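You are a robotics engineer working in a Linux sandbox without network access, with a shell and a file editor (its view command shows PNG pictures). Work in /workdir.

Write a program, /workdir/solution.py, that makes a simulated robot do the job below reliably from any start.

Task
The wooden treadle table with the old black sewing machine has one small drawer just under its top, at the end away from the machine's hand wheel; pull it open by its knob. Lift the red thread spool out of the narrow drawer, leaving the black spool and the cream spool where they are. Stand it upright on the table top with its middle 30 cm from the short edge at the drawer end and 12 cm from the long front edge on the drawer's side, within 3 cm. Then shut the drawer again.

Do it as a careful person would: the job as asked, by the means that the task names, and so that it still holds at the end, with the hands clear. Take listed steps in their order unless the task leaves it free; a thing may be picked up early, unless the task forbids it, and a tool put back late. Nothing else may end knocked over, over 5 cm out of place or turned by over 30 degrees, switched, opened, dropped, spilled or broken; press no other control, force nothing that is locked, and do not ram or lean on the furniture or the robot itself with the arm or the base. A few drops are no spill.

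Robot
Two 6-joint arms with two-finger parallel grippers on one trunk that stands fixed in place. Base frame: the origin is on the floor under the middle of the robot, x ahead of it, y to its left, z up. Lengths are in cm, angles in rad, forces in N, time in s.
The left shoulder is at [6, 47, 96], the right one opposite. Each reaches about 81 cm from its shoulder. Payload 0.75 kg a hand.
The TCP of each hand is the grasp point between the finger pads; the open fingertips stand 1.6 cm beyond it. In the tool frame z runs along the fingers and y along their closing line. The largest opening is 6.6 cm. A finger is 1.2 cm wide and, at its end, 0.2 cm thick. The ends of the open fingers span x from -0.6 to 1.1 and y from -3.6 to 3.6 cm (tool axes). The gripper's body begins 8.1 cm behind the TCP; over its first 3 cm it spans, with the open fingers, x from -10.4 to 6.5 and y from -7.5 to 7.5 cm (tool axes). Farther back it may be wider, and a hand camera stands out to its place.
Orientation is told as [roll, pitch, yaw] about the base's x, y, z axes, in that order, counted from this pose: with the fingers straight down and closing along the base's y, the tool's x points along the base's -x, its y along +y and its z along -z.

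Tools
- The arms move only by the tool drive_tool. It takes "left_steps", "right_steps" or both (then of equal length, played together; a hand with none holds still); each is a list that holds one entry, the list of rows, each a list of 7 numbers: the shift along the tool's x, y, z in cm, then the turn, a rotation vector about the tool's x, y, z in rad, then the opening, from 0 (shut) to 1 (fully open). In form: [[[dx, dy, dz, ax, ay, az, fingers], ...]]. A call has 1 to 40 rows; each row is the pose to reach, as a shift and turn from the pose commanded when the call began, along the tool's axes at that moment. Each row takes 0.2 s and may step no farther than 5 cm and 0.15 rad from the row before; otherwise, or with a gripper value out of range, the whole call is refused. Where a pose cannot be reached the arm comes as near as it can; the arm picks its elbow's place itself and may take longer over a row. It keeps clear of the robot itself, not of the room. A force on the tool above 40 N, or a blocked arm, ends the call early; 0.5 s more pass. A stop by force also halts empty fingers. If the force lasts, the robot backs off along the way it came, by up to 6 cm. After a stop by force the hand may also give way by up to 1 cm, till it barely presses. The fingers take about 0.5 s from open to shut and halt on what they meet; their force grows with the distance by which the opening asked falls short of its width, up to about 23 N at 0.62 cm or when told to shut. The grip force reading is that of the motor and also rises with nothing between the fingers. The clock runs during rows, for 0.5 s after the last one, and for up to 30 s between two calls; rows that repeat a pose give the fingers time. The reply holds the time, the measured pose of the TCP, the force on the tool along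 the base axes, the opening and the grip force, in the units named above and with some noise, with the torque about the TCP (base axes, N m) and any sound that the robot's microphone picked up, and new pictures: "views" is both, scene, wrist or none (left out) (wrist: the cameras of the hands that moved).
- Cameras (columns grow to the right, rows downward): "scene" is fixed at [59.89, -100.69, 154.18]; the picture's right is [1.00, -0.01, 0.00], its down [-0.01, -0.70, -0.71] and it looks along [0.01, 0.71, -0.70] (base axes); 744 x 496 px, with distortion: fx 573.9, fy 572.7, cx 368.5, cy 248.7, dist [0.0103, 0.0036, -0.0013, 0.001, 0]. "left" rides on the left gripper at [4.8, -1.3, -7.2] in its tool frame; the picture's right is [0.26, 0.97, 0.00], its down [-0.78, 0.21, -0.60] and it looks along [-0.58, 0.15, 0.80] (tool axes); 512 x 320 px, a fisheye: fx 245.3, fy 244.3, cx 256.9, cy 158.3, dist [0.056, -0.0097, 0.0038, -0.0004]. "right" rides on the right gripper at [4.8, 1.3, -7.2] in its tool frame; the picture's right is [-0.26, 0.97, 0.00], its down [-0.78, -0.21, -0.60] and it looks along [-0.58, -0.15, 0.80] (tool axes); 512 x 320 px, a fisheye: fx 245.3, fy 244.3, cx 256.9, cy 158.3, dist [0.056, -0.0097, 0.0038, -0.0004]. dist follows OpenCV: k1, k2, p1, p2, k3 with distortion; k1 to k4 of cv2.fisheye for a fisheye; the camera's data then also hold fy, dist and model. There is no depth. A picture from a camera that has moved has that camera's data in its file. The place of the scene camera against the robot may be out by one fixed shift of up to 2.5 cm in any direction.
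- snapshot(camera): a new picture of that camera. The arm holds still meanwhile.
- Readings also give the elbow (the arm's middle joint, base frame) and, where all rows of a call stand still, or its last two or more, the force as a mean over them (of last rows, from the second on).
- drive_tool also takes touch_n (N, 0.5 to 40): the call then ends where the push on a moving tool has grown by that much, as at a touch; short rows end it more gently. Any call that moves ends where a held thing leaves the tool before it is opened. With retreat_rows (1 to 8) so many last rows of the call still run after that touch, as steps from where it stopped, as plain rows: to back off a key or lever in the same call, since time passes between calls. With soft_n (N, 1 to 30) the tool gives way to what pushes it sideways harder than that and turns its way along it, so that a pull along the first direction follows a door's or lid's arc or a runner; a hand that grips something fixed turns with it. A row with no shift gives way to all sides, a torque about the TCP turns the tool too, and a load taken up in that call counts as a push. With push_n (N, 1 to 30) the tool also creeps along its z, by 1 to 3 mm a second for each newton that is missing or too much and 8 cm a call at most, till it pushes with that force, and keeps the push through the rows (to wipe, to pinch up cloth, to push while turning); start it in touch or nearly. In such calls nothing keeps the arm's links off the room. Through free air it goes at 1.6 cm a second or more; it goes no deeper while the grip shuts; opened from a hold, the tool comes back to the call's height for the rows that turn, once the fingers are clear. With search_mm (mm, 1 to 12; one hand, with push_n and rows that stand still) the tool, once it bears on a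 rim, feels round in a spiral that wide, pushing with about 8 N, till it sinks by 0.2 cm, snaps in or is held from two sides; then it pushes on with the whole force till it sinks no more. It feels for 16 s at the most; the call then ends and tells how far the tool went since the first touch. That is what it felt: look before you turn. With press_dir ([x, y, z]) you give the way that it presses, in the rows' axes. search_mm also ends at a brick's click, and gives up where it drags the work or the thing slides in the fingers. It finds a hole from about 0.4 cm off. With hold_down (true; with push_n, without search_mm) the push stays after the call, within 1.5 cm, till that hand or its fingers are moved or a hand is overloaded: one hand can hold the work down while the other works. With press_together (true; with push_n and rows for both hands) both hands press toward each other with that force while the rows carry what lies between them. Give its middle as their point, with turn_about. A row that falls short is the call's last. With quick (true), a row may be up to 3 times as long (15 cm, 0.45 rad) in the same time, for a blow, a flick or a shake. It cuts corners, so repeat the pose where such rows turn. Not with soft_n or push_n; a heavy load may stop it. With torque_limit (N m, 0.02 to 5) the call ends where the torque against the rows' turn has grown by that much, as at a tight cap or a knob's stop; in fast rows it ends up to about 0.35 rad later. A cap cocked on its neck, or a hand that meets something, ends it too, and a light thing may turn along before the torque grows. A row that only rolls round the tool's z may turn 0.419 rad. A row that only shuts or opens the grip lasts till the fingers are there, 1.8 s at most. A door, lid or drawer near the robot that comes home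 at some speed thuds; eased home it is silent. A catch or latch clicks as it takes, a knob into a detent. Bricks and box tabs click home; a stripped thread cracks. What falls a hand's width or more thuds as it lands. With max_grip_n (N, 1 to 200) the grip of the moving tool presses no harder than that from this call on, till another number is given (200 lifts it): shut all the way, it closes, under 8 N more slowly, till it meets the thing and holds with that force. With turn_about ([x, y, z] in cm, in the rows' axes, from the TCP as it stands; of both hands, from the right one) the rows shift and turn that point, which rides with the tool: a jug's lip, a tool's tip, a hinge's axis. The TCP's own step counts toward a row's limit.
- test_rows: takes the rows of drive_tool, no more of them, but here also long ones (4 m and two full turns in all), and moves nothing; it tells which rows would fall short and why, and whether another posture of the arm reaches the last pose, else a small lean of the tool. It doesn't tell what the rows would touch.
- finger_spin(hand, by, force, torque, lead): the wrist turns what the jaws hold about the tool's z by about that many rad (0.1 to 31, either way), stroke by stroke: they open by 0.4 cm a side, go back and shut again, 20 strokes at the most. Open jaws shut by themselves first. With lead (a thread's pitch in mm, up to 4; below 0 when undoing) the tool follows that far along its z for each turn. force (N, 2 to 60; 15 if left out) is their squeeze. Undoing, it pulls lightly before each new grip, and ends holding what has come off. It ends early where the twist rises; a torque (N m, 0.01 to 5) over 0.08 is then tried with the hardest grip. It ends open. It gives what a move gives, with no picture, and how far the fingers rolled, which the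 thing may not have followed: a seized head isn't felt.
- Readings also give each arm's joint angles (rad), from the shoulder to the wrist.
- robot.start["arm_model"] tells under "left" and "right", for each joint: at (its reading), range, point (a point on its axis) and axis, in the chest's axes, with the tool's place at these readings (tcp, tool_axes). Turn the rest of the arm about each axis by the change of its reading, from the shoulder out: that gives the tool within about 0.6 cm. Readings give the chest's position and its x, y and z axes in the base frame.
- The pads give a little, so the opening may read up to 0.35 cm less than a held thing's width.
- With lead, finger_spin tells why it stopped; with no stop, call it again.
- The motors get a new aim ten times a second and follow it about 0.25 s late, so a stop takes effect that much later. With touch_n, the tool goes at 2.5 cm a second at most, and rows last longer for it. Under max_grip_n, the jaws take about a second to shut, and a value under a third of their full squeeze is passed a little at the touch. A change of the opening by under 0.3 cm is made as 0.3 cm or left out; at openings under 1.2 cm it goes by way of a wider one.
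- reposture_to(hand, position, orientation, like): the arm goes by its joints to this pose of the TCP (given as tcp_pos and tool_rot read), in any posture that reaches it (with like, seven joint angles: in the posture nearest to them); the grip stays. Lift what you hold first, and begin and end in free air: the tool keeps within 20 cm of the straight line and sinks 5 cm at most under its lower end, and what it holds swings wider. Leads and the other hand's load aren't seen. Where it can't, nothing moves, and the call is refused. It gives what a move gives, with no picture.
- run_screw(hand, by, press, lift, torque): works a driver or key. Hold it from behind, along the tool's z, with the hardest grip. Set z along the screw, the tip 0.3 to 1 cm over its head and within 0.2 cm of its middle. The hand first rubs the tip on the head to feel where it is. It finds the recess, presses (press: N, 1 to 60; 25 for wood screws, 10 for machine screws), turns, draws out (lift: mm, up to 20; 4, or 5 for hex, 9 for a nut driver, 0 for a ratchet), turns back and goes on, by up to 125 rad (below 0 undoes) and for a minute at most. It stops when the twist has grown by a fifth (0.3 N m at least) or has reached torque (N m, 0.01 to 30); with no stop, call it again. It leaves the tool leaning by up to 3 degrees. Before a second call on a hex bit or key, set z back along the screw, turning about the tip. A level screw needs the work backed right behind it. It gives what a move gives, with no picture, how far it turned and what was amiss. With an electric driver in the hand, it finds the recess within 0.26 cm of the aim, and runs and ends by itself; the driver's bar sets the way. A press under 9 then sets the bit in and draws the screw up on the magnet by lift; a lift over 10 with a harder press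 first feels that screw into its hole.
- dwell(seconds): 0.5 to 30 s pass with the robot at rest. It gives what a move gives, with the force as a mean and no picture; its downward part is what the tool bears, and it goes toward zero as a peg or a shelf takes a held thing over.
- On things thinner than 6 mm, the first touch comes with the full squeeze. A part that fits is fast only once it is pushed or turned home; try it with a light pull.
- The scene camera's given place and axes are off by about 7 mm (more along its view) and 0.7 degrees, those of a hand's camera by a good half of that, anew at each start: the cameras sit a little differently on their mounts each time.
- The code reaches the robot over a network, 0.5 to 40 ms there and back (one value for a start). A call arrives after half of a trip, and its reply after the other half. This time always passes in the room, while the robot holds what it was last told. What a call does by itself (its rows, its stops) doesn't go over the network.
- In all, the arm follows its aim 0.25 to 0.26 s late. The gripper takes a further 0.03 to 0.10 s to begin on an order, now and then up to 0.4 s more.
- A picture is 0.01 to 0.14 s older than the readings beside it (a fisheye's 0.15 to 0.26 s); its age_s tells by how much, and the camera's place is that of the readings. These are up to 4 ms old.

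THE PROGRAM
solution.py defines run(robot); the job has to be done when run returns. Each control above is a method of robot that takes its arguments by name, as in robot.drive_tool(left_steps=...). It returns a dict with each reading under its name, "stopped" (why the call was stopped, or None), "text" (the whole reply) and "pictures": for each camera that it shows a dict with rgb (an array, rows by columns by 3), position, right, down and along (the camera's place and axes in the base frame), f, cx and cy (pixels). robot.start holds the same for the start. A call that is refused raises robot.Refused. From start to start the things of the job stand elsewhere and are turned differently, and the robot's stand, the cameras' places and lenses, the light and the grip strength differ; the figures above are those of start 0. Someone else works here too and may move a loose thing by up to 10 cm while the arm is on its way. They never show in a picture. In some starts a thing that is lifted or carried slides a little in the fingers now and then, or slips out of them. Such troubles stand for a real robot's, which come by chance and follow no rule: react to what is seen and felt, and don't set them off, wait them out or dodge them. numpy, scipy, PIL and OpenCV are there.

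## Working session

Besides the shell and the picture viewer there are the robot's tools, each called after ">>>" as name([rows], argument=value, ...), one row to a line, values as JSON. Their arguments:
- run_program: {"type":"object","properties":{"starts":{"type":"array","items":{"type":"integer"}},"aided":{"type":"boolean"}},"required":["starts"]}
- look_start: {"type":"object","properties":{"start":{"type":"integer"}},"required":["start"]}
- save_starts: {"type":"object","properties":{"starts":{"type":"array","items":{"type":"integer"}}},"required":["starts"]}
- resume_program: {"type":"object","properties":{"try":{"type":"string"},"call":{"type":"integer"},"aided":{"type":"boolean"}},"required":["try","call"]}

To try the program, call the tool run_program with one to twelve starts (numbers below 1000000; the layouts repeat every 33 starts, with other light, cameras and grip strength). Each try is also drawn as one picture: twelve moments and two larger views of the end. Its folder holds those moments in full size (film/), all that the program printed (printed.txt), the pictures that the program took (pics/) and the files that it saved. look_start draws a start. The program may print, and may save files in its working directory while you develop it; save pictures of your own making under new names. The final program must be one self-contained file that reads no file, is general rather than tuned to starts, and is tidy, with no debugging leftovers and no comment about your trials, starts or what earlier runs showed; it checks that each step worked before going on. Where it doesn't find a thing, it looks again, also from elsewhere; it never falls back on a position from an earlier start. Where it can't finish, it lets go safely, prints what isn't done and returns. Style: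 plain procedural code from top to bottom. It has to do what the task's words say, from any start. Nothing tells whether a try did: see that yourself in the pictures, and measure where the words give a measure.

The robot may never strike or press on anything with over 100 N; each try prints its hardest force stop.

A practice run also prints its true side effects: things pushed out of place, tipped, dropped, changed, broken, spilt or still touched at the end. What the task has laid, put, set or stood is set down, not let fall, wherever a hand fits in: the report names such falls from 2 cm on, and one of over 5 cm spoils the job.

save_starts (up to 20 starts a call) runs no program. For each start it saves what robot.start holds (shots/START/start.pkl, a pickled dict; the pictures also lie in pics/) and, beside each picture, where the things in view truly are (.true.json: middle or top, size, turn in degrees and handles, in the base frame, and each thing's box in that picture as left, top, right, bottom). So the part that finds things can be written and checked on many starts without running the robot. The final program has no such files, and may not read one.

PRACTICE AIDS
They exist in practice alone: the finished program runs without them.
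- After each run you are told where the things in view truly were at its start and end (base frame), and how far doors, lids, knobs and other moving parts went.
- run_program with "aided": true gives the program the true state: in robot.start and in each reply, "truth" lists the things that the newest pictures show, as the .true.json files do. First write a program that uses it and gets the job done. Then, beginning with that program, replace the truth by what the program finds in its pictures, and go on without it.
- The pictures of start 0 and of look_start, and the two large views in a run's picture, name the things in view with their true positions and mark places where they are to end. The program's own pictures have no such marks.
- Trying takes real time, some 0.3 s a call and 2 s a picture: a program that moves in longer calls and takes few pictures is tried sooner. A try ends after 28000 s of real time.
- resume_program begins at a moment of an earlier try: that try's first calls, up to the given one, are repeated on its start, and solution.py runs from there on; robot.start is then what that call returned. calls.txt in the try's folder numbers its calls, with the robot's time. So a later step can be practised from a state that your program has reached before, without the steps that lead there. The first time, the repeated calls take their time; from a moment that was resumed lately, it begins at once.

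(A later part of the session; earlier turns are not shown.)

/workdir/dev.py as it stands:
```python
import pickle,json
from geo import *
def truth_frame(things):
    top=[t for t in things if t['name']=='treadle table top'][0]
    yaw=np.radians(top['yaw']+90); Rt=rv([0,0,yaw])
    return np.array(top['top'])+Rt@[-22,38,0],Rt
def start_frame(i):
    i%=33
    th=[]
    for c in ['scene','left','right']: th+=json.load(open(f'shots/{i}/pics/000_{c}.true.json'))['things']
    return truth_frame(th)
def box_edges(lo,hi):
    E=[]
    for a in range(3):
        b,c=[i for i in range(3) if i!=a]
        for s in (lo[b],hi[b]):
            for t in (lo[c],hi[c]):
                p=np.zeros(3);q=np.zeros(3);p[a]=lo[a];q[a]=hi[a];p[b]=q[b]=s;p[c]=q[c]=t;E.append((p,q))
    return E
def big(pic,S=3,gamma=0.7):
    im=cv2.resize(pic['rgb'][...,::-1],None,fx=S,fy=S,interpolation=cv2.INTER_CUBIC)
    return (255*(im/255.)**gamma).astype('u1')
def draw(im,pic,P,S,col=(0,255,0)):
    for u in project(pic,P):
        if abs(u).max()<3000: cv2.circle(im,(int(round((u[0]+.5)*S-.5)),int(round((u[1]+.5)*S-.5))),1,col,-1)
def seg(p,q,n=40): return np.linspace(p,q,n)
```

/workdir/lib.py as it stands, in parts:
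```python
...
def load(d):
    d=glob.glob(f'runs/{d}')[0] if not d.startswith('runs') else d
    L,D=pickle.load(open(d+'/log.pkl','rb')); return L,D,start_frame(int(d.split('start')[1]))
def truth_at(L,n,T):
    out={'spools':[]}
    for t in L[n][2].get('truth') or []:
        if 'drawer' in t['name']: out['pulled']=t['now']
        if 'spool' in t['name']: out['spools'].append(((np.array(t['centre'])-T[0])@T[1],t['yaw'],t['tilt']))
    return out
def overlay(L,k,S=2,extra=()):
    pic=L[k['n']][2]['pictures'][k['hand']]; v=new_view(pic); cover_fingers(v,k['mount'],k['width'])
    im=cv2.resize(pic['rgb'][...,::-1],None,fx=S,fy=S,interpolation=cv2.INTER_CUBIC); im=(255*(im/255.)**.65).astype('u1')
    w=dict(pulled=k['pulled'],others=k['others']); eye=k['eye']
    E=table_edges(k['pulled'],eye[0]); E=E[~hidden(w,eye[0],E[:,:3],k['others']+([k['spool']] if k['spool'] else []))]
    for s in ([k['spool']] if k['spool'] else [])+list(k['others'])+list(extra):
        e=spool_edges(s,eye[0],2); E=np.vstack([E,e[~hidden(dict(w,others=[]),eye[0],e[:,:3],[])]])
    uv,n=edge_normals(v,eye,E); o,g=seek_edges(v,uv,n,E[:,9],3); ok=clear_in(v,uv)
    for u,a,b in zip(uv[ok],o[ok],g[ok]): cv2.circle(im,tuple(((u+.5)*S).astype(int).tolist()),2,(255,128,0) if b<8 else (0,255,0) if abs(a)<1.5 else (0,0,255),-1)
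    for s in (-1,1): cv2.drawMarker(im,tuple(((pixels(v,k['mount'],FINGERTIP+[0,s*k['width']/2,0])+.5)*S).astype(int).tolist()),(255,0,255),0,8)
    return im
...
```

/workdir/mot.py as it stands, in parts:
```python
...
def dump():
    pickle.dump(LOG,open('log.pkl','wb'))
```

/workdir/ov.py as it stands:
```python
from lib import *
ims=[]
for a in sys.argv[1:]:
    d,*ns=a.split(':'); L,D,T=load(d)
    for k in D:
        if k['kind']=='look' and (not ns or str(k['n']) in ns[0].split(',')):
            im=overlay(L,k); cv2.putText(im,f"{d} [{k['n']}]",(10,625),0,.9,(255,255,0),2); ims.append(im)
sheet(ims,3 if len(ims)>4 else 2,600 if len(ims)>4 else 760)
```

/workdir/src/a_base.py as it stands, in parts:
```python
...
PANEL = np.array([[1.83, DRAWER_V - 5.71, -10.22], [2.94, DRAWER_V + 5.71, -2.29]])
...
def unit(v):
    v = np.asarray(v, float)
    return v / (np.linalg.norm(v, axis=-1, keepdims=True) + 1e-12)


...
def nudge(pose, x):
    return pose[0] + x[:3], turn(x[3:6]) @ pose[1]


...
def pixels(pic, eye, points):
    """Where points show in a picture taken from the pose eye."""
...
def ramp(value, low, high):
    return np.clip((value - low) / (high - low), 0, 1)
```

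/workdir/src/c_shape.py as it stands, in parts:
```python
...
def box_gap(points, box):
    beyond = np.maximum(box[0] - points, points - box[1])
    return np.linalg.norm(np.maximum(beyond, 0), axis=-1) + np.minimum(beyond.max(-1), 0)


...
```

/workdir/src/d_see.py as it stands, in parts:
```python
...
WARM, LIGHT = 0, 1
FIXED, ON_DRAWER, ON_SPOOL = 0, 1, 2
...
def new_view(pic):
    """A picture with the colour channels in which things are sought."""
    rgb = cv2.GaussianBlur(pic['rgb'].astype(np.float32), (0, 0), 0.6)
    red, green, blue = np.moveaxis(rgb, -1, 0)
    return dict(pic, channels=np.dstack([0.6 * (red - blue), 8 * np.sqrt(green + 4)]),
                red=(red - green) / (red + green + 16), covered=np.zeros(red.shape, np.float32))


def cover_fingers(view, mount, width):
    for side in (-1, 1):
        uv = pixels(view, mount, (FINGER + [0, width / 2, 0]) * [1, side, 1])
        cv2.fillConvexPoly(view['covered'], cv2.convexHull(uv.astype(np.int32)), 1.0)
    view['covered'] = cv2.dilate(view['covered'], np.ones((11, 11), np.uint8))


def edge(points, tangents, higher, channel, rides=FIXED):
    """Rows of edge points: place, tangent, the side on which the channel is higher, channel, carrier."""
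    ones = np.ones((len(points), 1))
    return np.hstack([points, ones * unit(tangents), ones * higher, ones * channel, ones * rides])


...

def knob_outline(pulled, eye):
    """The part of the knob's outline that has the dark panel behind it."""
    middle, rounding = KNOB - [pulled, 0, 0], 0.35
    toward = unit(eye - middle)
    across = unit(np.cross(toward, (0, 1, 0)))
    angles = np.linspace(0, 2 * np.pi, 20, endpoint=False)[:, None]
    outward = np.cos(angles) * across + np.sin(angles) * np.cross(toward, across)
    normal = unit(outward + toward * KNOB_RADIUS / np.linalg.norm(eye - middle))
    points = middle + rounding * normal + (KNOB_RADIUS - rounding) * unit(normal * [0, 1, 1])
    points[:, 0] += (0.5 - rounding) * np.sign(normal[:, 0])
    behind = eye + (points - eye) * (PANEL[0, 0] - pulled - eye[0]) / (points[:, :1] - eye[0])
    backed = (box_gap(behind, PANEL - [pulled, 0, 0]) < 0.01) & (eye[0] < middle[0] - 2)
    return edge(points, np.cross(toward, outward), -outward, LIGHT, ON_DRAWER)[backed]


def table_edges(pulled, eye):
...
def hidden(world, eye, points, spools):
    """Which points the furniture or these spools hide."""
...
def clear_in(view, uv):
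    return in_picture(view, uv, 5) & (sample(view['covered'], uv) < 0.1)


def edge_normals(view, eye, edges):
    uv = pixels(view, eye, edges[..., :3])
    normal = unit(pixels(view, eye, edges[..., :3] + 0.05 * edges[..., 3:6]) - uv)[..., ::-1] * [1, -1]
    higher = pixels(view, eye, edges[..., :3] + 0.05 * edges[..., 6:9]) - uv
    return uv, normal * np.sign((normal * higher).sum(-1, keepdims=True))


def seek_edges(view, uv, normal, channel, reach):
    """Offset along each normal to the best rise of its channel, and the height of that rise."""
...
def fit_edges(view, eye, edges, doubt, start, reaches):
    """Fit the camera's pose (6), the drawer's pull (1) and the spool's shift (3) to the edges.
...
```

```bash
cd /workdir && for i in 7 10; do grep -v '^ *File\|~~~\|^    ' runs/010_start$i/notes.txt | grep -v "look" | cut -c1-170; echo; done;  for i in 8 9; do grep 'SHORT\|stopped\|plan\|travel ' runs/010_start$i/notes.txt | cut -c1-170; done
```

```text
[2] slide plan left 8.18 (45, -10, np.float64(1.1472163479520816))
[4] travel left [-8.98, -14.0, 17.63] 0 -0.11 miss [-0.15, -0.43, 1.24, -0.03, 0.0, -0.01] 
[6] travel left [-3.61, -10.68, -3.63] 0 -0.15 miss [0.43, -0.43, 0.74, -0.01, -0.01, 0.0] 
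[12] at knob [-0.05, -0.13, -0.09, 0.0, -0.0, 0.0]
[13] knob 2.12 [-0.02, -0.2, -0.11, -0.0, -0.0, -0.0]
[14]   slid 0.6 0.02 2.12 [12.6, -13.8, -7.3] 
[15]   slid 5.5 4.43 2.12 [12.0, -13.1, -6.6] 
[16]   slid 8.0 7.0 2.12 [11.0, -14.5, -5.7] 
[21] slide plan left 19.67 (20, 5, np.float64(1.1190570232886456))
[22] travel left [-8.5, -11.83, -2.44] 0 -0.07 miss [-0.01, -0.12, -0.21, 0.0, 0.01, -0.0] 
[25] at knob [0.09, -0.03, 0.02, -0.0, -0.0, -0.01]
[26] knob 2.02 [0.11, -0.05, -0.06, -0.0, -0.0, -0.01]
[27]   slid 0.6 -0.02 2.0 [12.8, -15.7, -9.2] 
[28]   slid 10.02 9.44 1.95 [3.2, 3.7, -7.9] 
[29]   slid 12.52 11.81 1.95 [-1.8, 20.8, 6.5] 
[34] slide plan right 22.5 (20, 45, np.float64(1.3334334307856661))
[36] travel right [-8.98, -14.0, 17.63] 0 -0.3 miss [0.24, 0.15, 1.15, 0.02, -0.01, -0.01] 
[38] travel right [-20.2, -15.04, -3.94] 7 -0.2 miss [-2.24, -1.17, -4.01, -0.06, 0.08, 0.01] stopped in row 15 (right hand): the force on the tool passed its limit at 40
[39] travel right [-20.2, -15.04, -3.94] 0 -0.05 miss [-0.19, -0.0, -0.49, 0.0, 0.01, -0.0] 
[45] at knob [0.06, -0.15, -0.01, -0.0, -0.0, 0.0]
[46] knob 1.93 [0.16, 0.18, 0.14, 0.01, -0.01, 0.0]
[47]   slid 0.6 0.45 1.93 [9.1, 13.0, -14.6] 
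[48]   slid 1.87 1.68 1.93 [9.4, 11.9, -15.8] 
[49]   slid 4.37 4.22 1.93 [7.8, 13.6, -17.2] 
[50]   slid 5.07 4.87 1.93 [7.9, 11.8, -16.3] 
[53] SHORT ["row 2 (row 2: the arm would meet the robot's body; short by 0.4 cm and 0.0 rad)"]
[57] SHORT ["row 1 (row 1: the arm would meet the robot's body; short by 1.6 cm and 0.017 rad)"]
[58] travel right [-12.12, -11.38, 4.62] 7 -2.07 miss [11.73, 2.13, 10.75, -0.75, 0.08, 0.06] row 1 (row 1: the arm would meet the robot's body; short by 1.6 cm and 0.017
[59] SHORT ["row 1 (row 1: the arm would meet the robot's body; short by 1.9 cm and 0.017 rad)"]
[60] travel right [-12.12, -11.38, 4.62] 7 -2.31 miss [12.14, 2.67, 11.21, -0.72, 0.06, 0.07] row 1 (row 1: the arm would meet the robot's body; short by 1.9 cm and 0.017
[60] Traceback (most recent call last):
<run_path>.Unfinished: the arm was stopped on its way: row 1 (row 1: the arm would meet the robot's body; short by 1.9 cm and 0.017 rad)


[2] slide plan right 10.23 (45, 5, np.float64(1.3314340655485781))
[4] travel right [-8.98, -14.0, 17.63] 0 -0.14 miss [-0.07, 0.13, 0.97, 0.01, -0.01, -0.01] 
[6] travel right [-3.61, -11.73, -3.58] 0 -0.16 miss [-0.06, -0.07, 0.14, 0.0, 0.0, 0.0] 
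[12] at knob [0.1, -0.07, -0.05, 0.0, 0.0, -0.01]
[13] knob 2.04 [0.09, 0.11, -0.07, 0.0, 0.0, -0.0]
[14]   slid 0.6 0.39 1.94 [12.3, 13.7, -14.7] 
[15]   slid 7.72 7.64 1.93 [10.8, 15.2, -16.2] 
[16]   slid 10.22 10.2 1.93 [10.3, 14.5, -17.1] 
[21] slide plan right 22.5 (20, 45, np.float64(1.1794150066681202))
[22] travel right [-11.64, -15.04, -3.94] 3 -0.22 miss [-0.12, -0.12, -0.22, 0.0, 0.0, -0.01] 
[26] at knob [-0.12, 0.03, -0.08, -0.0, -0.0, 0.0]
[27] knob 1.86 [-0.13, 0.22, 0.07, 0.0, -0.0, 0.01]
[28]   slid 0.6 0.32 1.86 [11.5, 12.0, -14.8] 
[29]   slid 9.97 9.51 1.86 [10.3, 8.5, -18.9] 
[30]   slid 12.47 11.91 1.86 [13.6, 17.1, -27.4] 
[31]   slid 13.17 11.91 1.86 [-1.9, 0.0, -1.4] stopped in row 5 (right hand): the force on the tool passed its limit at 40 N (the readings are from after the stop); the c
[36] slide plan right 22.5 (20, 45, np.float64(0.42111189773668656))
[37] travel right [-23.48, -15.04, -3.94] 0 -0.02 miss [-0.23, -0.13, -0.54, -0.01, 0.01, -0.0] 
[40] at knob [0.09, 0.04, 0.11, -0.0, -0.0, 0.0]
[41] knob 1.94 [0.09, 0.13, 0.15, 0.0, -0.0, 0.0]
[42]   slid 0.6 0.06 1.93 [14.9, 20.6, -24.5] 
[43]   slid 0.7 0.06 1.93 [17.6, 22.8, -25.3] 
[44]   slid 0.8 0.04 1.93 [0.7, 1.8, -1.9] stopped in row 4 (right hand): the force on the tool passed its limit at 46 N (the readings are from after the stop); the comma
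[49] slide plan right 22.5 (20, 45, np.float64(0.5373427878454843))
[50] travel right [-23.29, -15.04, -3.94] 0 -0.02 miss [-0.02, 0.08, 0.05, -0.0, 0.0, 0.0] 
[53] at knob [0.03, -0.02, -0.02, -0.0, 0.0, -0.01]
[54] knob 1.87 [0.05, 0.21, 0.08, 0.01, -0.0, -0.0]
[55]   slid 0.6 0.05 1.87 [13.7, 22.2, -26.0] 
[56]   slid 0.7 0.05 1.87 [16.7, 19.7, -30.5] 
[57]   slid 0.8 0.06 1.88 [16.7, 23.7, -25.8] 
[58]   slid 1.46 0.05 1.88 [-1.3, 0.8, -2.2] stopped in row 5 (right hand): the force on the tool passed its limit at 40 N (the readings are from after the stop); the com
[64] travel right [-12.12, -11.38, 4.62] 7 -1.36 miss [0.06, 0.2, 0.28, 0.0, -0.0, 0.0] 
[66] travel right [-5.92, -11.38, -0.16] 0 -0.07 miss [-0.14, 0.1, 0.13, -0.0, -0.0, 0.01] 
[67] right [[3.42, -29.47, -6.35, -2.07, 2.21, 3.05], [4.23, 9.41, 10.52, 2.1, 6.3, 7.65]]

[2] slide plan left 14.32 (45, 5, np.float64(1.1867784189920758))
[4] travel left [-8.98, -14.0, 17.63] 0 -0.12 miss [-0.0, -0.03, 1.2, -0.02, -0.02, 0.01] 
[6] travel left [-3.61, -11.73, -3.58] 0 -0.15 miss [0.11, -0.1, -0.0, 0.01, -0.01, -0.0] 
[17] SHORT ["row 1 (row 1: the arm would meet the robot's body; short by 0.9 cm and 0.017 rad)"]
[19] SHORT ["row 1 (row 1: the arm would meet the robot's body; short by 2.5 cm and 0.035 rad)"]
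[21] slide plan left 22.5 (20, -45, np.float64(1.5692126526423944))
[22] SHORT ['row 4 (row 4: joint 6 at its end (1 is at the shoulder); short by 0.5 cm and 0.087 rad)']
[23] travel left [-15.48, -7.72, -3.94] 0 -0.13 miss [-0.96, 3.19, 1.61, -0.65, 0.36, -0.11] row 4 (row 4: joint 6 at its end (1 is at the shoulder); short by 0.5 cm and 
[24] travel left [-15.48, -7.72, -3.94] 2 -0.2 miss [0.17, -0.23, 0.09, -0.01, -0.01, 0.0] 
[39] SHORT ['row 9 (row 9: joint 6 at its end (1 is at the shoulder); short by 0.4 cm and 0.035 rad)']
[40] travel left [-12.12, -11.38, 4.62] 7 -0.17 miss [4.98, -1.15, 0.52, 0.28, 0.04, -0.01] row 9 (row 9: joint 6 at its end (1 is at the shoulder); short by 0.4 cm and 0
[41] SHORT ['row 1 (row 1: joint 6 at its end (1 is at the shoulder); short by 1.3 cm and 0.07 rad)']
[42] travel left [-12.12, -11.38, 4.62] 0 -0.05 miss [5.06, -1.34, 0.92, 0.27, 0.04, -0.01] row 1 (row 1: joint 6 at its end (1 is at the shoulder); short by 1.3 cm and 0
    raise Unfinished('the arm was stopped on its way: ' + stopped)
<run_path>.Unfinished: the arm was stopped on its way: row 1 (row 1: joint 6 at its end (1 is at the shoulder); short by 1.3 cm and 0.07 rad)
[2] slide plan left 8.18 (45, 0, np.float64(1.3953743821841538))
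[4] travel left [-8.98, -14.0, 17.63] 0 -0.13 miss [0.05, -0.01, 1.01, -0.01, -0.01, 0.01] 
[6] travel left [-3.61, -11.38, -3.57] 0 -0.16 miss [0.59, -0.36, 0.52, -0.0, -0.01, -0.01] 
[18] slide plan left 22.5 (25, -45, np.float64(1.5486858743729002))
[19] travel left [-9.4, -7.83, -4.05] 3 -0.22 miss [-0.07, 0.08, -0.12, 0.0, 0.0, 0.0] 
[25] travel left [-8.98, -14.0, 17.63] 0 -0.17 miss [0.09, 0.1, 0.19, -0.0, -0.0, -0.0] 
[26] slide plan left 22.5 (20, -35, np.float64(1.4218582419972354))
[27] travel left [-8.73, -8.41, -3.36] 0 -0.15 miss [-0.05, -0.02, 0.03, -0.0, 0.0, 0.0] 
[37]   slid 16.21 15.4 2.11 [-2.4, -3.0, -0.2] stopped in row 4 (left hand): the force on the tool passed its limit at 40 N (the readings are from after the stop); the co
[43] travel left [-12.12, -11.38, 4.62] 7 -0.15 miss [-0.26, 0.19, -0.8, 0.01, 0.02, -0.0] 
[45] travel left [-5.92, -11.38, -0.16] 0 -0.07 miss [-0.2, -0.05, -0.21, 0.0, 0.0, -0.0] 
```

```bash
cd /workdir && grep "look" runs/010_start7/notes.txt | cut -c1-150;  grep "look" runs/010_start9/notes.txt | cut -c1-150 | sed -n 3,9p; python3 - <<'EOF'
from lib import *
L,D,T=load('010_start7')
print([(k['n'],truth_at(L,k['n'],T).get('pulled')) for k in D])
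for i in (28,29,38): print(L[i][2]['left_joint angles' if i<30 else 'right_joint angles'],L[i][2]['left_tcp_pos' if i<30 else 'right_tcp_pos'],L[i][2]['stopped'])
EOF
python3 ov.py 010_start7:33,37,40 010_start9:18,20,22
```

```text
[5] look left x [-0.35, 0.38, -0.07, -1.08, -0.08, 1.17, 0.0, 0.0, 0.0, 0.0] share 0.89 sd [0.08, 0.25, 0.16] pulled 0.0
[7] look left x [0.46, 0.48, 0.16, 0.08, 2.14, -0.3, 0.14, 0.0, 0.0, 0.0] share 0.84 sd [0.36, 0.15, 0.11] pulled 0.14
[10] look left x [0.15, -0.34, -0.07, 0.22, 0.21, 1.25, 0.04, 0.0, 0.0, 0.0] share 0.78 sd [0.36, 0.12, 0.12] pulled 0.19
[21] look left x [-0.49, 0.11, 0.08, 0.32, -0.79, -0.84, -0.26, 0.0, 0.0, 0.0] share 0.66 sd [0.4, 0.15, 0.11] pulled 6.93
[23] look left x [-0.07, -0.17, -0.19, -0.6, -1.34, 0.17, 0.22, 0.0, 0.0, 0.0] share 0.71 sd [0.23, 0.08, 0.05] pulled 7.15
[34] look left x [0.35, -0.41, -0.05, 0.34, 0.26, 0.55, -0.34, 0.0, 0.0, 0.0] share 0.8 sd [0.3, 0.06, 0.04] pulled 18.63
[37] look right x [0.51, -0.88, 0.4, 0.43, 3.32, 1.51, 0.0, 0.0, 0.0, 0.0] share 0.98 sd [0.07, 0.11, 0.15] pulled 18.63
[40] look right x [-0.14, 0.42, 0.48, 2.19, -5.19, -3.18, -0.42, 0.0, 0.0, 0.0] share 0.8 sd [0.33, 0.06, 0.03] pulled 18.21
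[43] look right x [0.02, 0.09, 0.05, 0.21, 0.75, 0.57, -0.08, 0.0, 0.0, 0.0] share 0.74 sd [0.36, 0.05, 0.03] pulled 18.13
[56] look right x [0.24, 0.06, -0.05, -0.74, -0.64, -0.76, 0.09, 0.0, 0.0, 0.0] share 0.65 sd [0.43, 0.07, 0.06] pulled 22.59
[18] look left x [-0.74, -0.06, 0.14, -1.17, -1.91, -0.92, -0.29, 0.0, 0.0, 0.0] share 0.7 sd [0.42, 0.15, 0.11] pulled 7.39
[20] look left x [-0.86, 0.36, -0.41, -0.3, -1.62, -3.36, -0.22, 0.0, 0.0, 0.0] share 0.53 sd [0.37, 0.2, 0.16] pulled 7.16
[23] look left x [0.78, 0.35, -0.06, 0.06, 0.16, -2.2, 0.19, 0.0, 0.0, 0.0] share 0.44 sd [0.36, 0.14, 0.12] pulled 7.36
[24] look left x [0.76, 0.36, -0.08, 0.01, 0.05, -2.23, 0.2, 0.0, 0.0, 0.0] share 0.44 sd [0.35, 0.14, 0.12] pulled 7.36
[26] look left x [1.16, -0.11, -0.5, 2.89, 2.01, 4.67, 0.0, 0.0, 0.0, 0.0] share 0.91 sd [0.07, 0.17, 0.09] pulled 7.17
[28] look left x [-0.06, -0.44, 0.28, -2.39, 1.24, -1.29, -0.06, 0.0, 0.0, 0.0] share 0.64 sd [0.25, 0.08, 0.06] pulled 7.1
[30] look left x [0.15, -0.02, -0.11, -0.52, 0.12, -0.19, -0.11, 0.0, 0.0, 0.0] share 0.64 sd [0.26, 0.07, 0.06] pulled 6.99
[(5, 0.0), (7, 0.0), (10, 0.0), (21, 7.0), (23, 7.0), (34, 18.84), (37, 18.84), (40, 16.56), (43, 16.56), (56, 21.24)]
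[1.216, 1.091, 0.0, 1.08, -0.412, 1.105, 1.749] [30.82, 0.48, 69.02] None
[1.262, 1.098, 0.0, 1.066, -0.403, 1.133, 1.782] [28.6, -0.35, 69.06] None
[0.962, 0.696, 0.0, 2.037, 2.541, 0.593, -1.738] [29.9, -1.78, 76.11] stopped in row 15 (right hand): the force on the tool passed its limit at 40 N (the readings are from after the stop); the commanded pose is now the measured one
```

View /workdir/z.png

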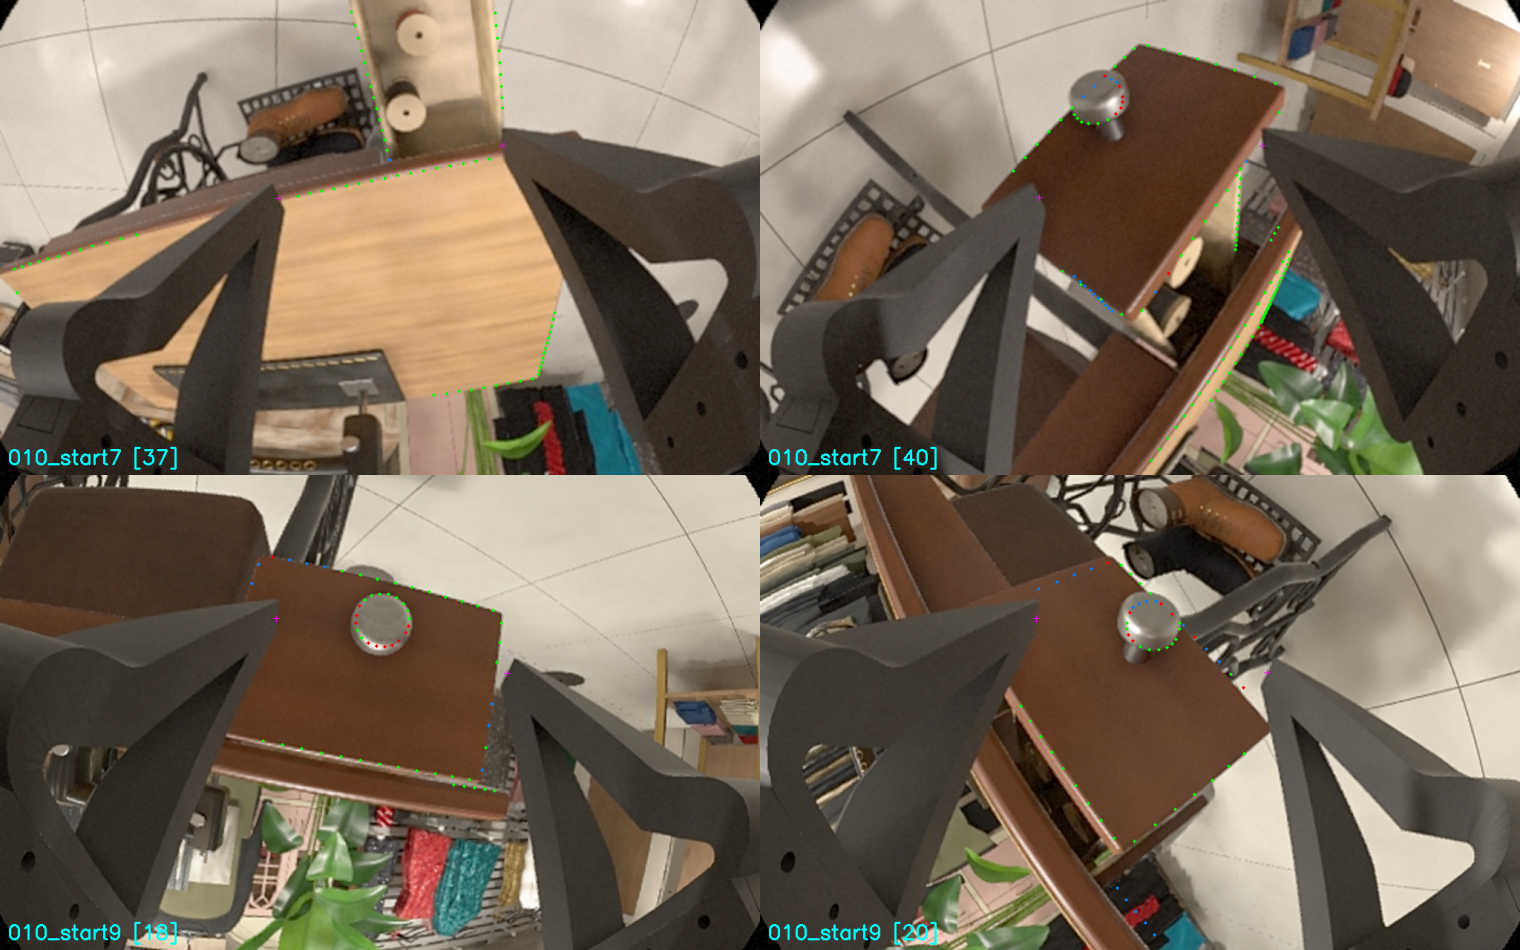

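```bash
cd /workdir && sed -n 37,42p runs/010_start7/calls.txt | cut -c1-200; ls runs/010_start7/film; python3 - <<'EOF'
from lib import *
L,D,T=load('010_start7')
print(L[38][2]['text'][:700])
rows=np.array(L[38][1]['right_steps'][0]); print(len(rows)); print(rows[[0,5,10,12,13,14,15,-1]])
EOF
```

```text
37 57.7 s snapshot
38 61.9 s drive_tool
39 63.2 s drive_tool
40 63.3 s snapshot
41 64.5 s drive_tool
42 65.5 s drive_tool
00_0s.png
01_5s.png
02_16s.png
03_23s.png
04_29s.png
05_40s.png
06_46s.png
07_62s.png
08_67s.png
09_72s.png
10_83s.png
11_85s.png
t: 61.9
left_tcp_pos: [31.53, 40.27, 107.04]
left_tool_rot: [0.002, -0.021, -0.002]
left_ft_force: [0.3, -0.8, -0.8]
left_wrist_torque: [-0.18, -0.2, -0.02]
left_gripper_width: 6.6
left_grasp_force: 0.1
left_joint angles: [0.264, -0.326, 0.0, 1.874, -0.007, 1.574, 0.26]
left_elbow: [2.19, 47.98, 126.29]
right_tcp_pos: [29.9, -1.78, 76.11]
right_tool_rot: [0.906, -0.36, 0.056]
right_ft_force: [4.6, 6.6, -5.7]
right_wrist_torque: [0.28, -0.07, 0.07]
right_gripper_width: 6.55
right_grasp_force: 0.1
right_joint angles: [0.962, 0.696, 0.0, 2.037, 2.541, 0.593, -1.738]
right_elbow: [19.59, -27.49, 115.21]
right joints allow a turn about the tool's z of: [2.793, -1.222]
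chest position: [-0.0, 0.01,
15Traceback (most recent call last):
  File "<stdin>", line 4, in <module>
IndexError: index 15 is out of bounds for axis 0 with size 15
```

View /workdir/runs/010_start7/film.png

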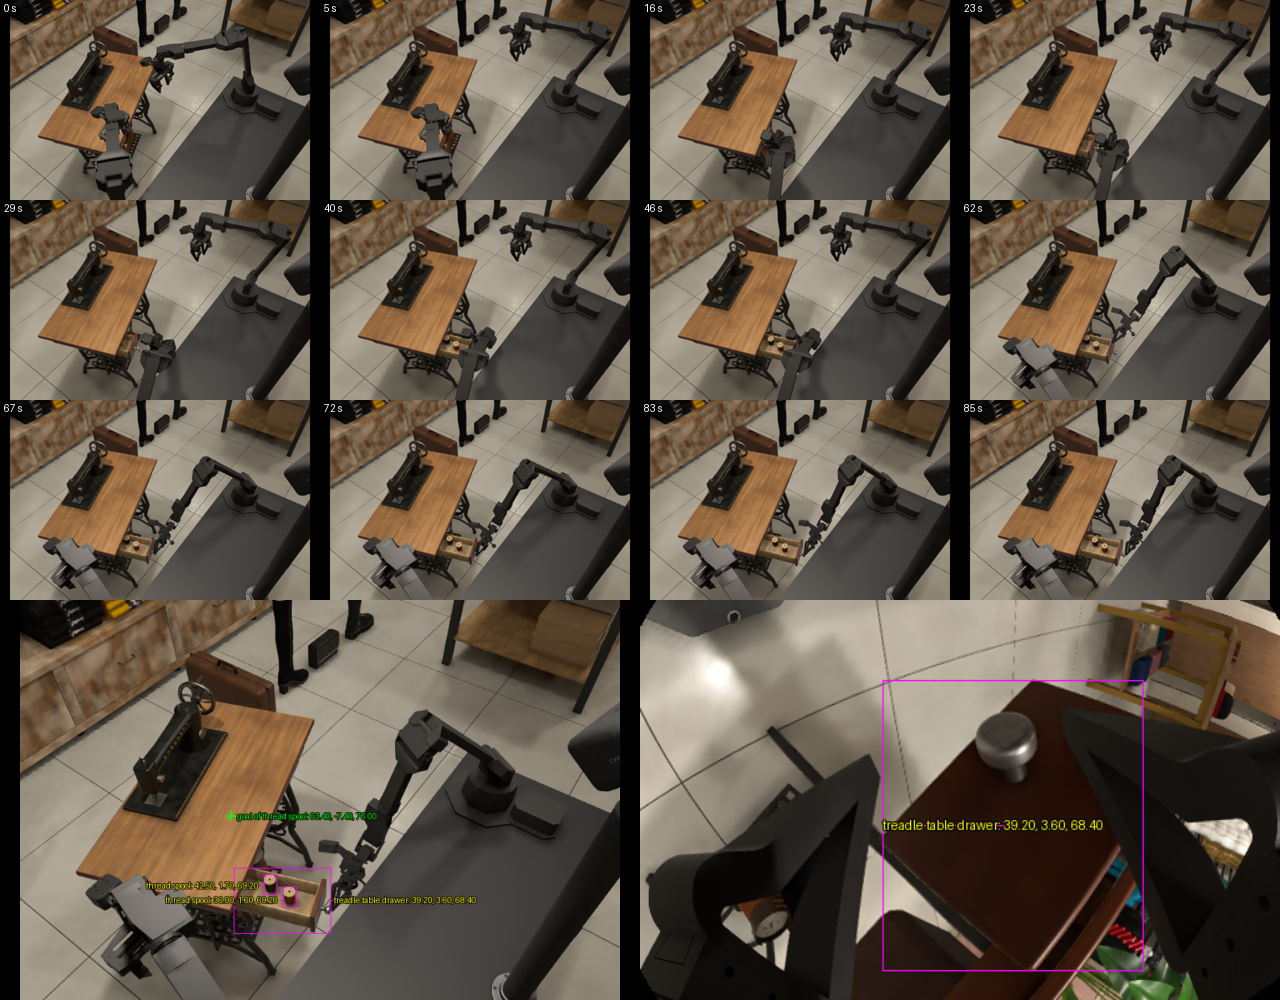

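```bash
cd /workdir && cat > d6.py <<'EOF'
from lib import *
import lib
G=lib.__dict__
V=[]
for d in sorted(glob.glob('runs/009*')+glob.glob('runs/010*')):
    L,D,T=load(d); prev=None
    for k in D:
        tr=truth_at(L,k['n'],T)
        if 'pulled' not in tr or (prev is not None and abs(k['joints']-prev).max()<0.03): continue
        prev=k['joints']
        v=new_view(L[k['n']][2]['pictures'][k['hand']]); cover_fingers(v,k['mount'],k['width'])
        eye=k['eye']
        if eye[0][0]<-tr['pulled']-3 and eye[0][2]<8: eye=(eye[0]+[k['pulled']-tr['pulled'],0,0],eye[1])
        V.append(dict(v=v,eye=eye,d=tr['pulled'],k=k,name=d[5:],T=T))
print(len(V))
def knob(K,pulled,eye):
    middle=np.array([K[0]-pulled,K[1],K[2]]); R,h,rounding=K[3:6]
    toward = unit(eye - middle); across = unit(np.cross(toward, (0, 1, 0)))
    angles = np.linspace(0, 2 * np.pi, 20, endpoint=False)[:, None]
    outward = np.cos(angles) * across + np.sin(angles) * np.cross(toward, across)
    normal = unit(outward + toward * R / np.linalg.norm(eye - middle))
    points = middle + rounding * normal + (R - rounding) * unit(normal * [0, 1, 1])
    points[:, 0] += (h - rounding) * np.tanh(normal[:, 0]*20)
    behind = eye + (points - eye) * (PANEL[0, 0] - pulled - eye[0]) / (points[:, :1] - eye[0])
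    return edge(points, np.cross(toward, outward), -outward, LIGHT, ON_DRAWER),(box_gap(behind, PANEL - [pulled, 0, 0]) < 0.01) & (eye[0] < middle[0] - 2)
K=np.array([0,-11.38,-7.6,1.1,.5,.35, 1.83,2.94,5.71,-10.22,-2.29,-11.38])
def setp(K):
    G['PANEL']=np.array([[K[6],K[11]-K[8],K[9]],[K[7],K[11]+K[8],K[10]]])
G['knob_outline']=lambda p,e:np.zeros((0,11))
def edges(K,w,e0):
    setp(K); a=table_edges(w['d'],e0); b,ok=knob(K,w['d'],e0); return np.vstack([a,b]),np.r_[np.ones(len(a),bool),ok]
for it in range(5):
    H=np.eye(12)/0.3**2; g=np.zeros(12); tot=0
    for w in V:
        E,ok=edges(K,w,w['eye'][0]); ok&=~hidden(dict(pulled=w['d']),w['eye'][0],E[:,:3],[])
        doubt=np.array([.8]*3+[.03]*3+[1e-3]*4)
        rng=np.random.default_rng(0)
        x,m,sp=max((fit_edges(w['v'],w['eye'],E[ok],doubt,rng.normal(size=10)*doubt*.5*(i>0),(14,8,4,3) if it==0 else (5,3)) for i in range(6 if it==0 else 1)),key=lambda r:r[1])
        e0=w['eye'][0]; w['eye']=nudge(w['eye'],x); w['sd']=np.sqrt(np.diag(sp))
        uv,n=edge_normals(w['v'],w['eye'],E); o,r=seek_edges(w['v'],uv,n,E[:,9],4); wt=ramp(r,4,16)*clear_in(w['v'],uv)*ok/(1+o**2/2)
        w['share']=m/(clear_in(w['v'],uv)*ok).sum(); tot+=m
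        Jx=np.array([((pixels(w['v'],nudge(w['eye'],1e-4*e),E[:,:3])-uv)*n).sum(1)/1e-4 for e in np.eye(6)]).T
        Jk=[]
        for e in np.eye(12):
            E2=edges(K+1e-4*e,w,e0)[0]; Jk.append(((pixels(w['v'],w['eye'],E2[:,:3])-uv)*n).sum(1)/1e-4 if len(E2)==len(E) else 0*o)
        Jk=np.array(Jk).T; A=np.linalg.inv(Jx.T@(Jx*wt[:,None])+np.diag(1/doubt[:6]**2)); B=Jk.T@(Jx*wt[:,None])
        H+=Jk.T@(Jk*wt[:,None])-B@A@B.T; g+=Jk.T@(wt*o)-B@A@(Jx.T@(wt*o))
    K=K+1.3*np.linalg.solve(H,g); print(K,int(tot))
print(np.sqrt(np.diag(np.linalg.inv(H))))
pickle.dump([{k:v for k,v in w.items() if k!='v'} for w in V],open('looks.pkl','wb'))
EOF
python3 d6.py
```

```text
58
[ -0.13 -11.38  -7.53   1.12   0.55   0.5    1.86   2.76   5.75 -10.35  -2.3  -11.39] 3892
[ -0.18 -11.38  -7.48   1.11   0.52   0.44   1.86   2.8    5.73 -10.36  -2.32 -11.37] 3946
[ -0.2  -11.38  -7.45   1.11   0.49   0.4    1.86   2.8    5.73 -10.35  -2.32 -11.36] 3928
[ -0.22 -11.39  -7.43   1.11   0.49   0.4    1.86   2.8    5.72 -10.35  -2.32 -11.36] 3934
[ -0.22 -11.39  -7.42   1.11   0.5    0.4    1.86   2.8    5.72 -10.35  -2.32 -11.36] 3934
[0.03 0.02 0.03 0.01 0.06 0.09 0.03 0.03 0.02 0.04 0.02 0.01]
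```

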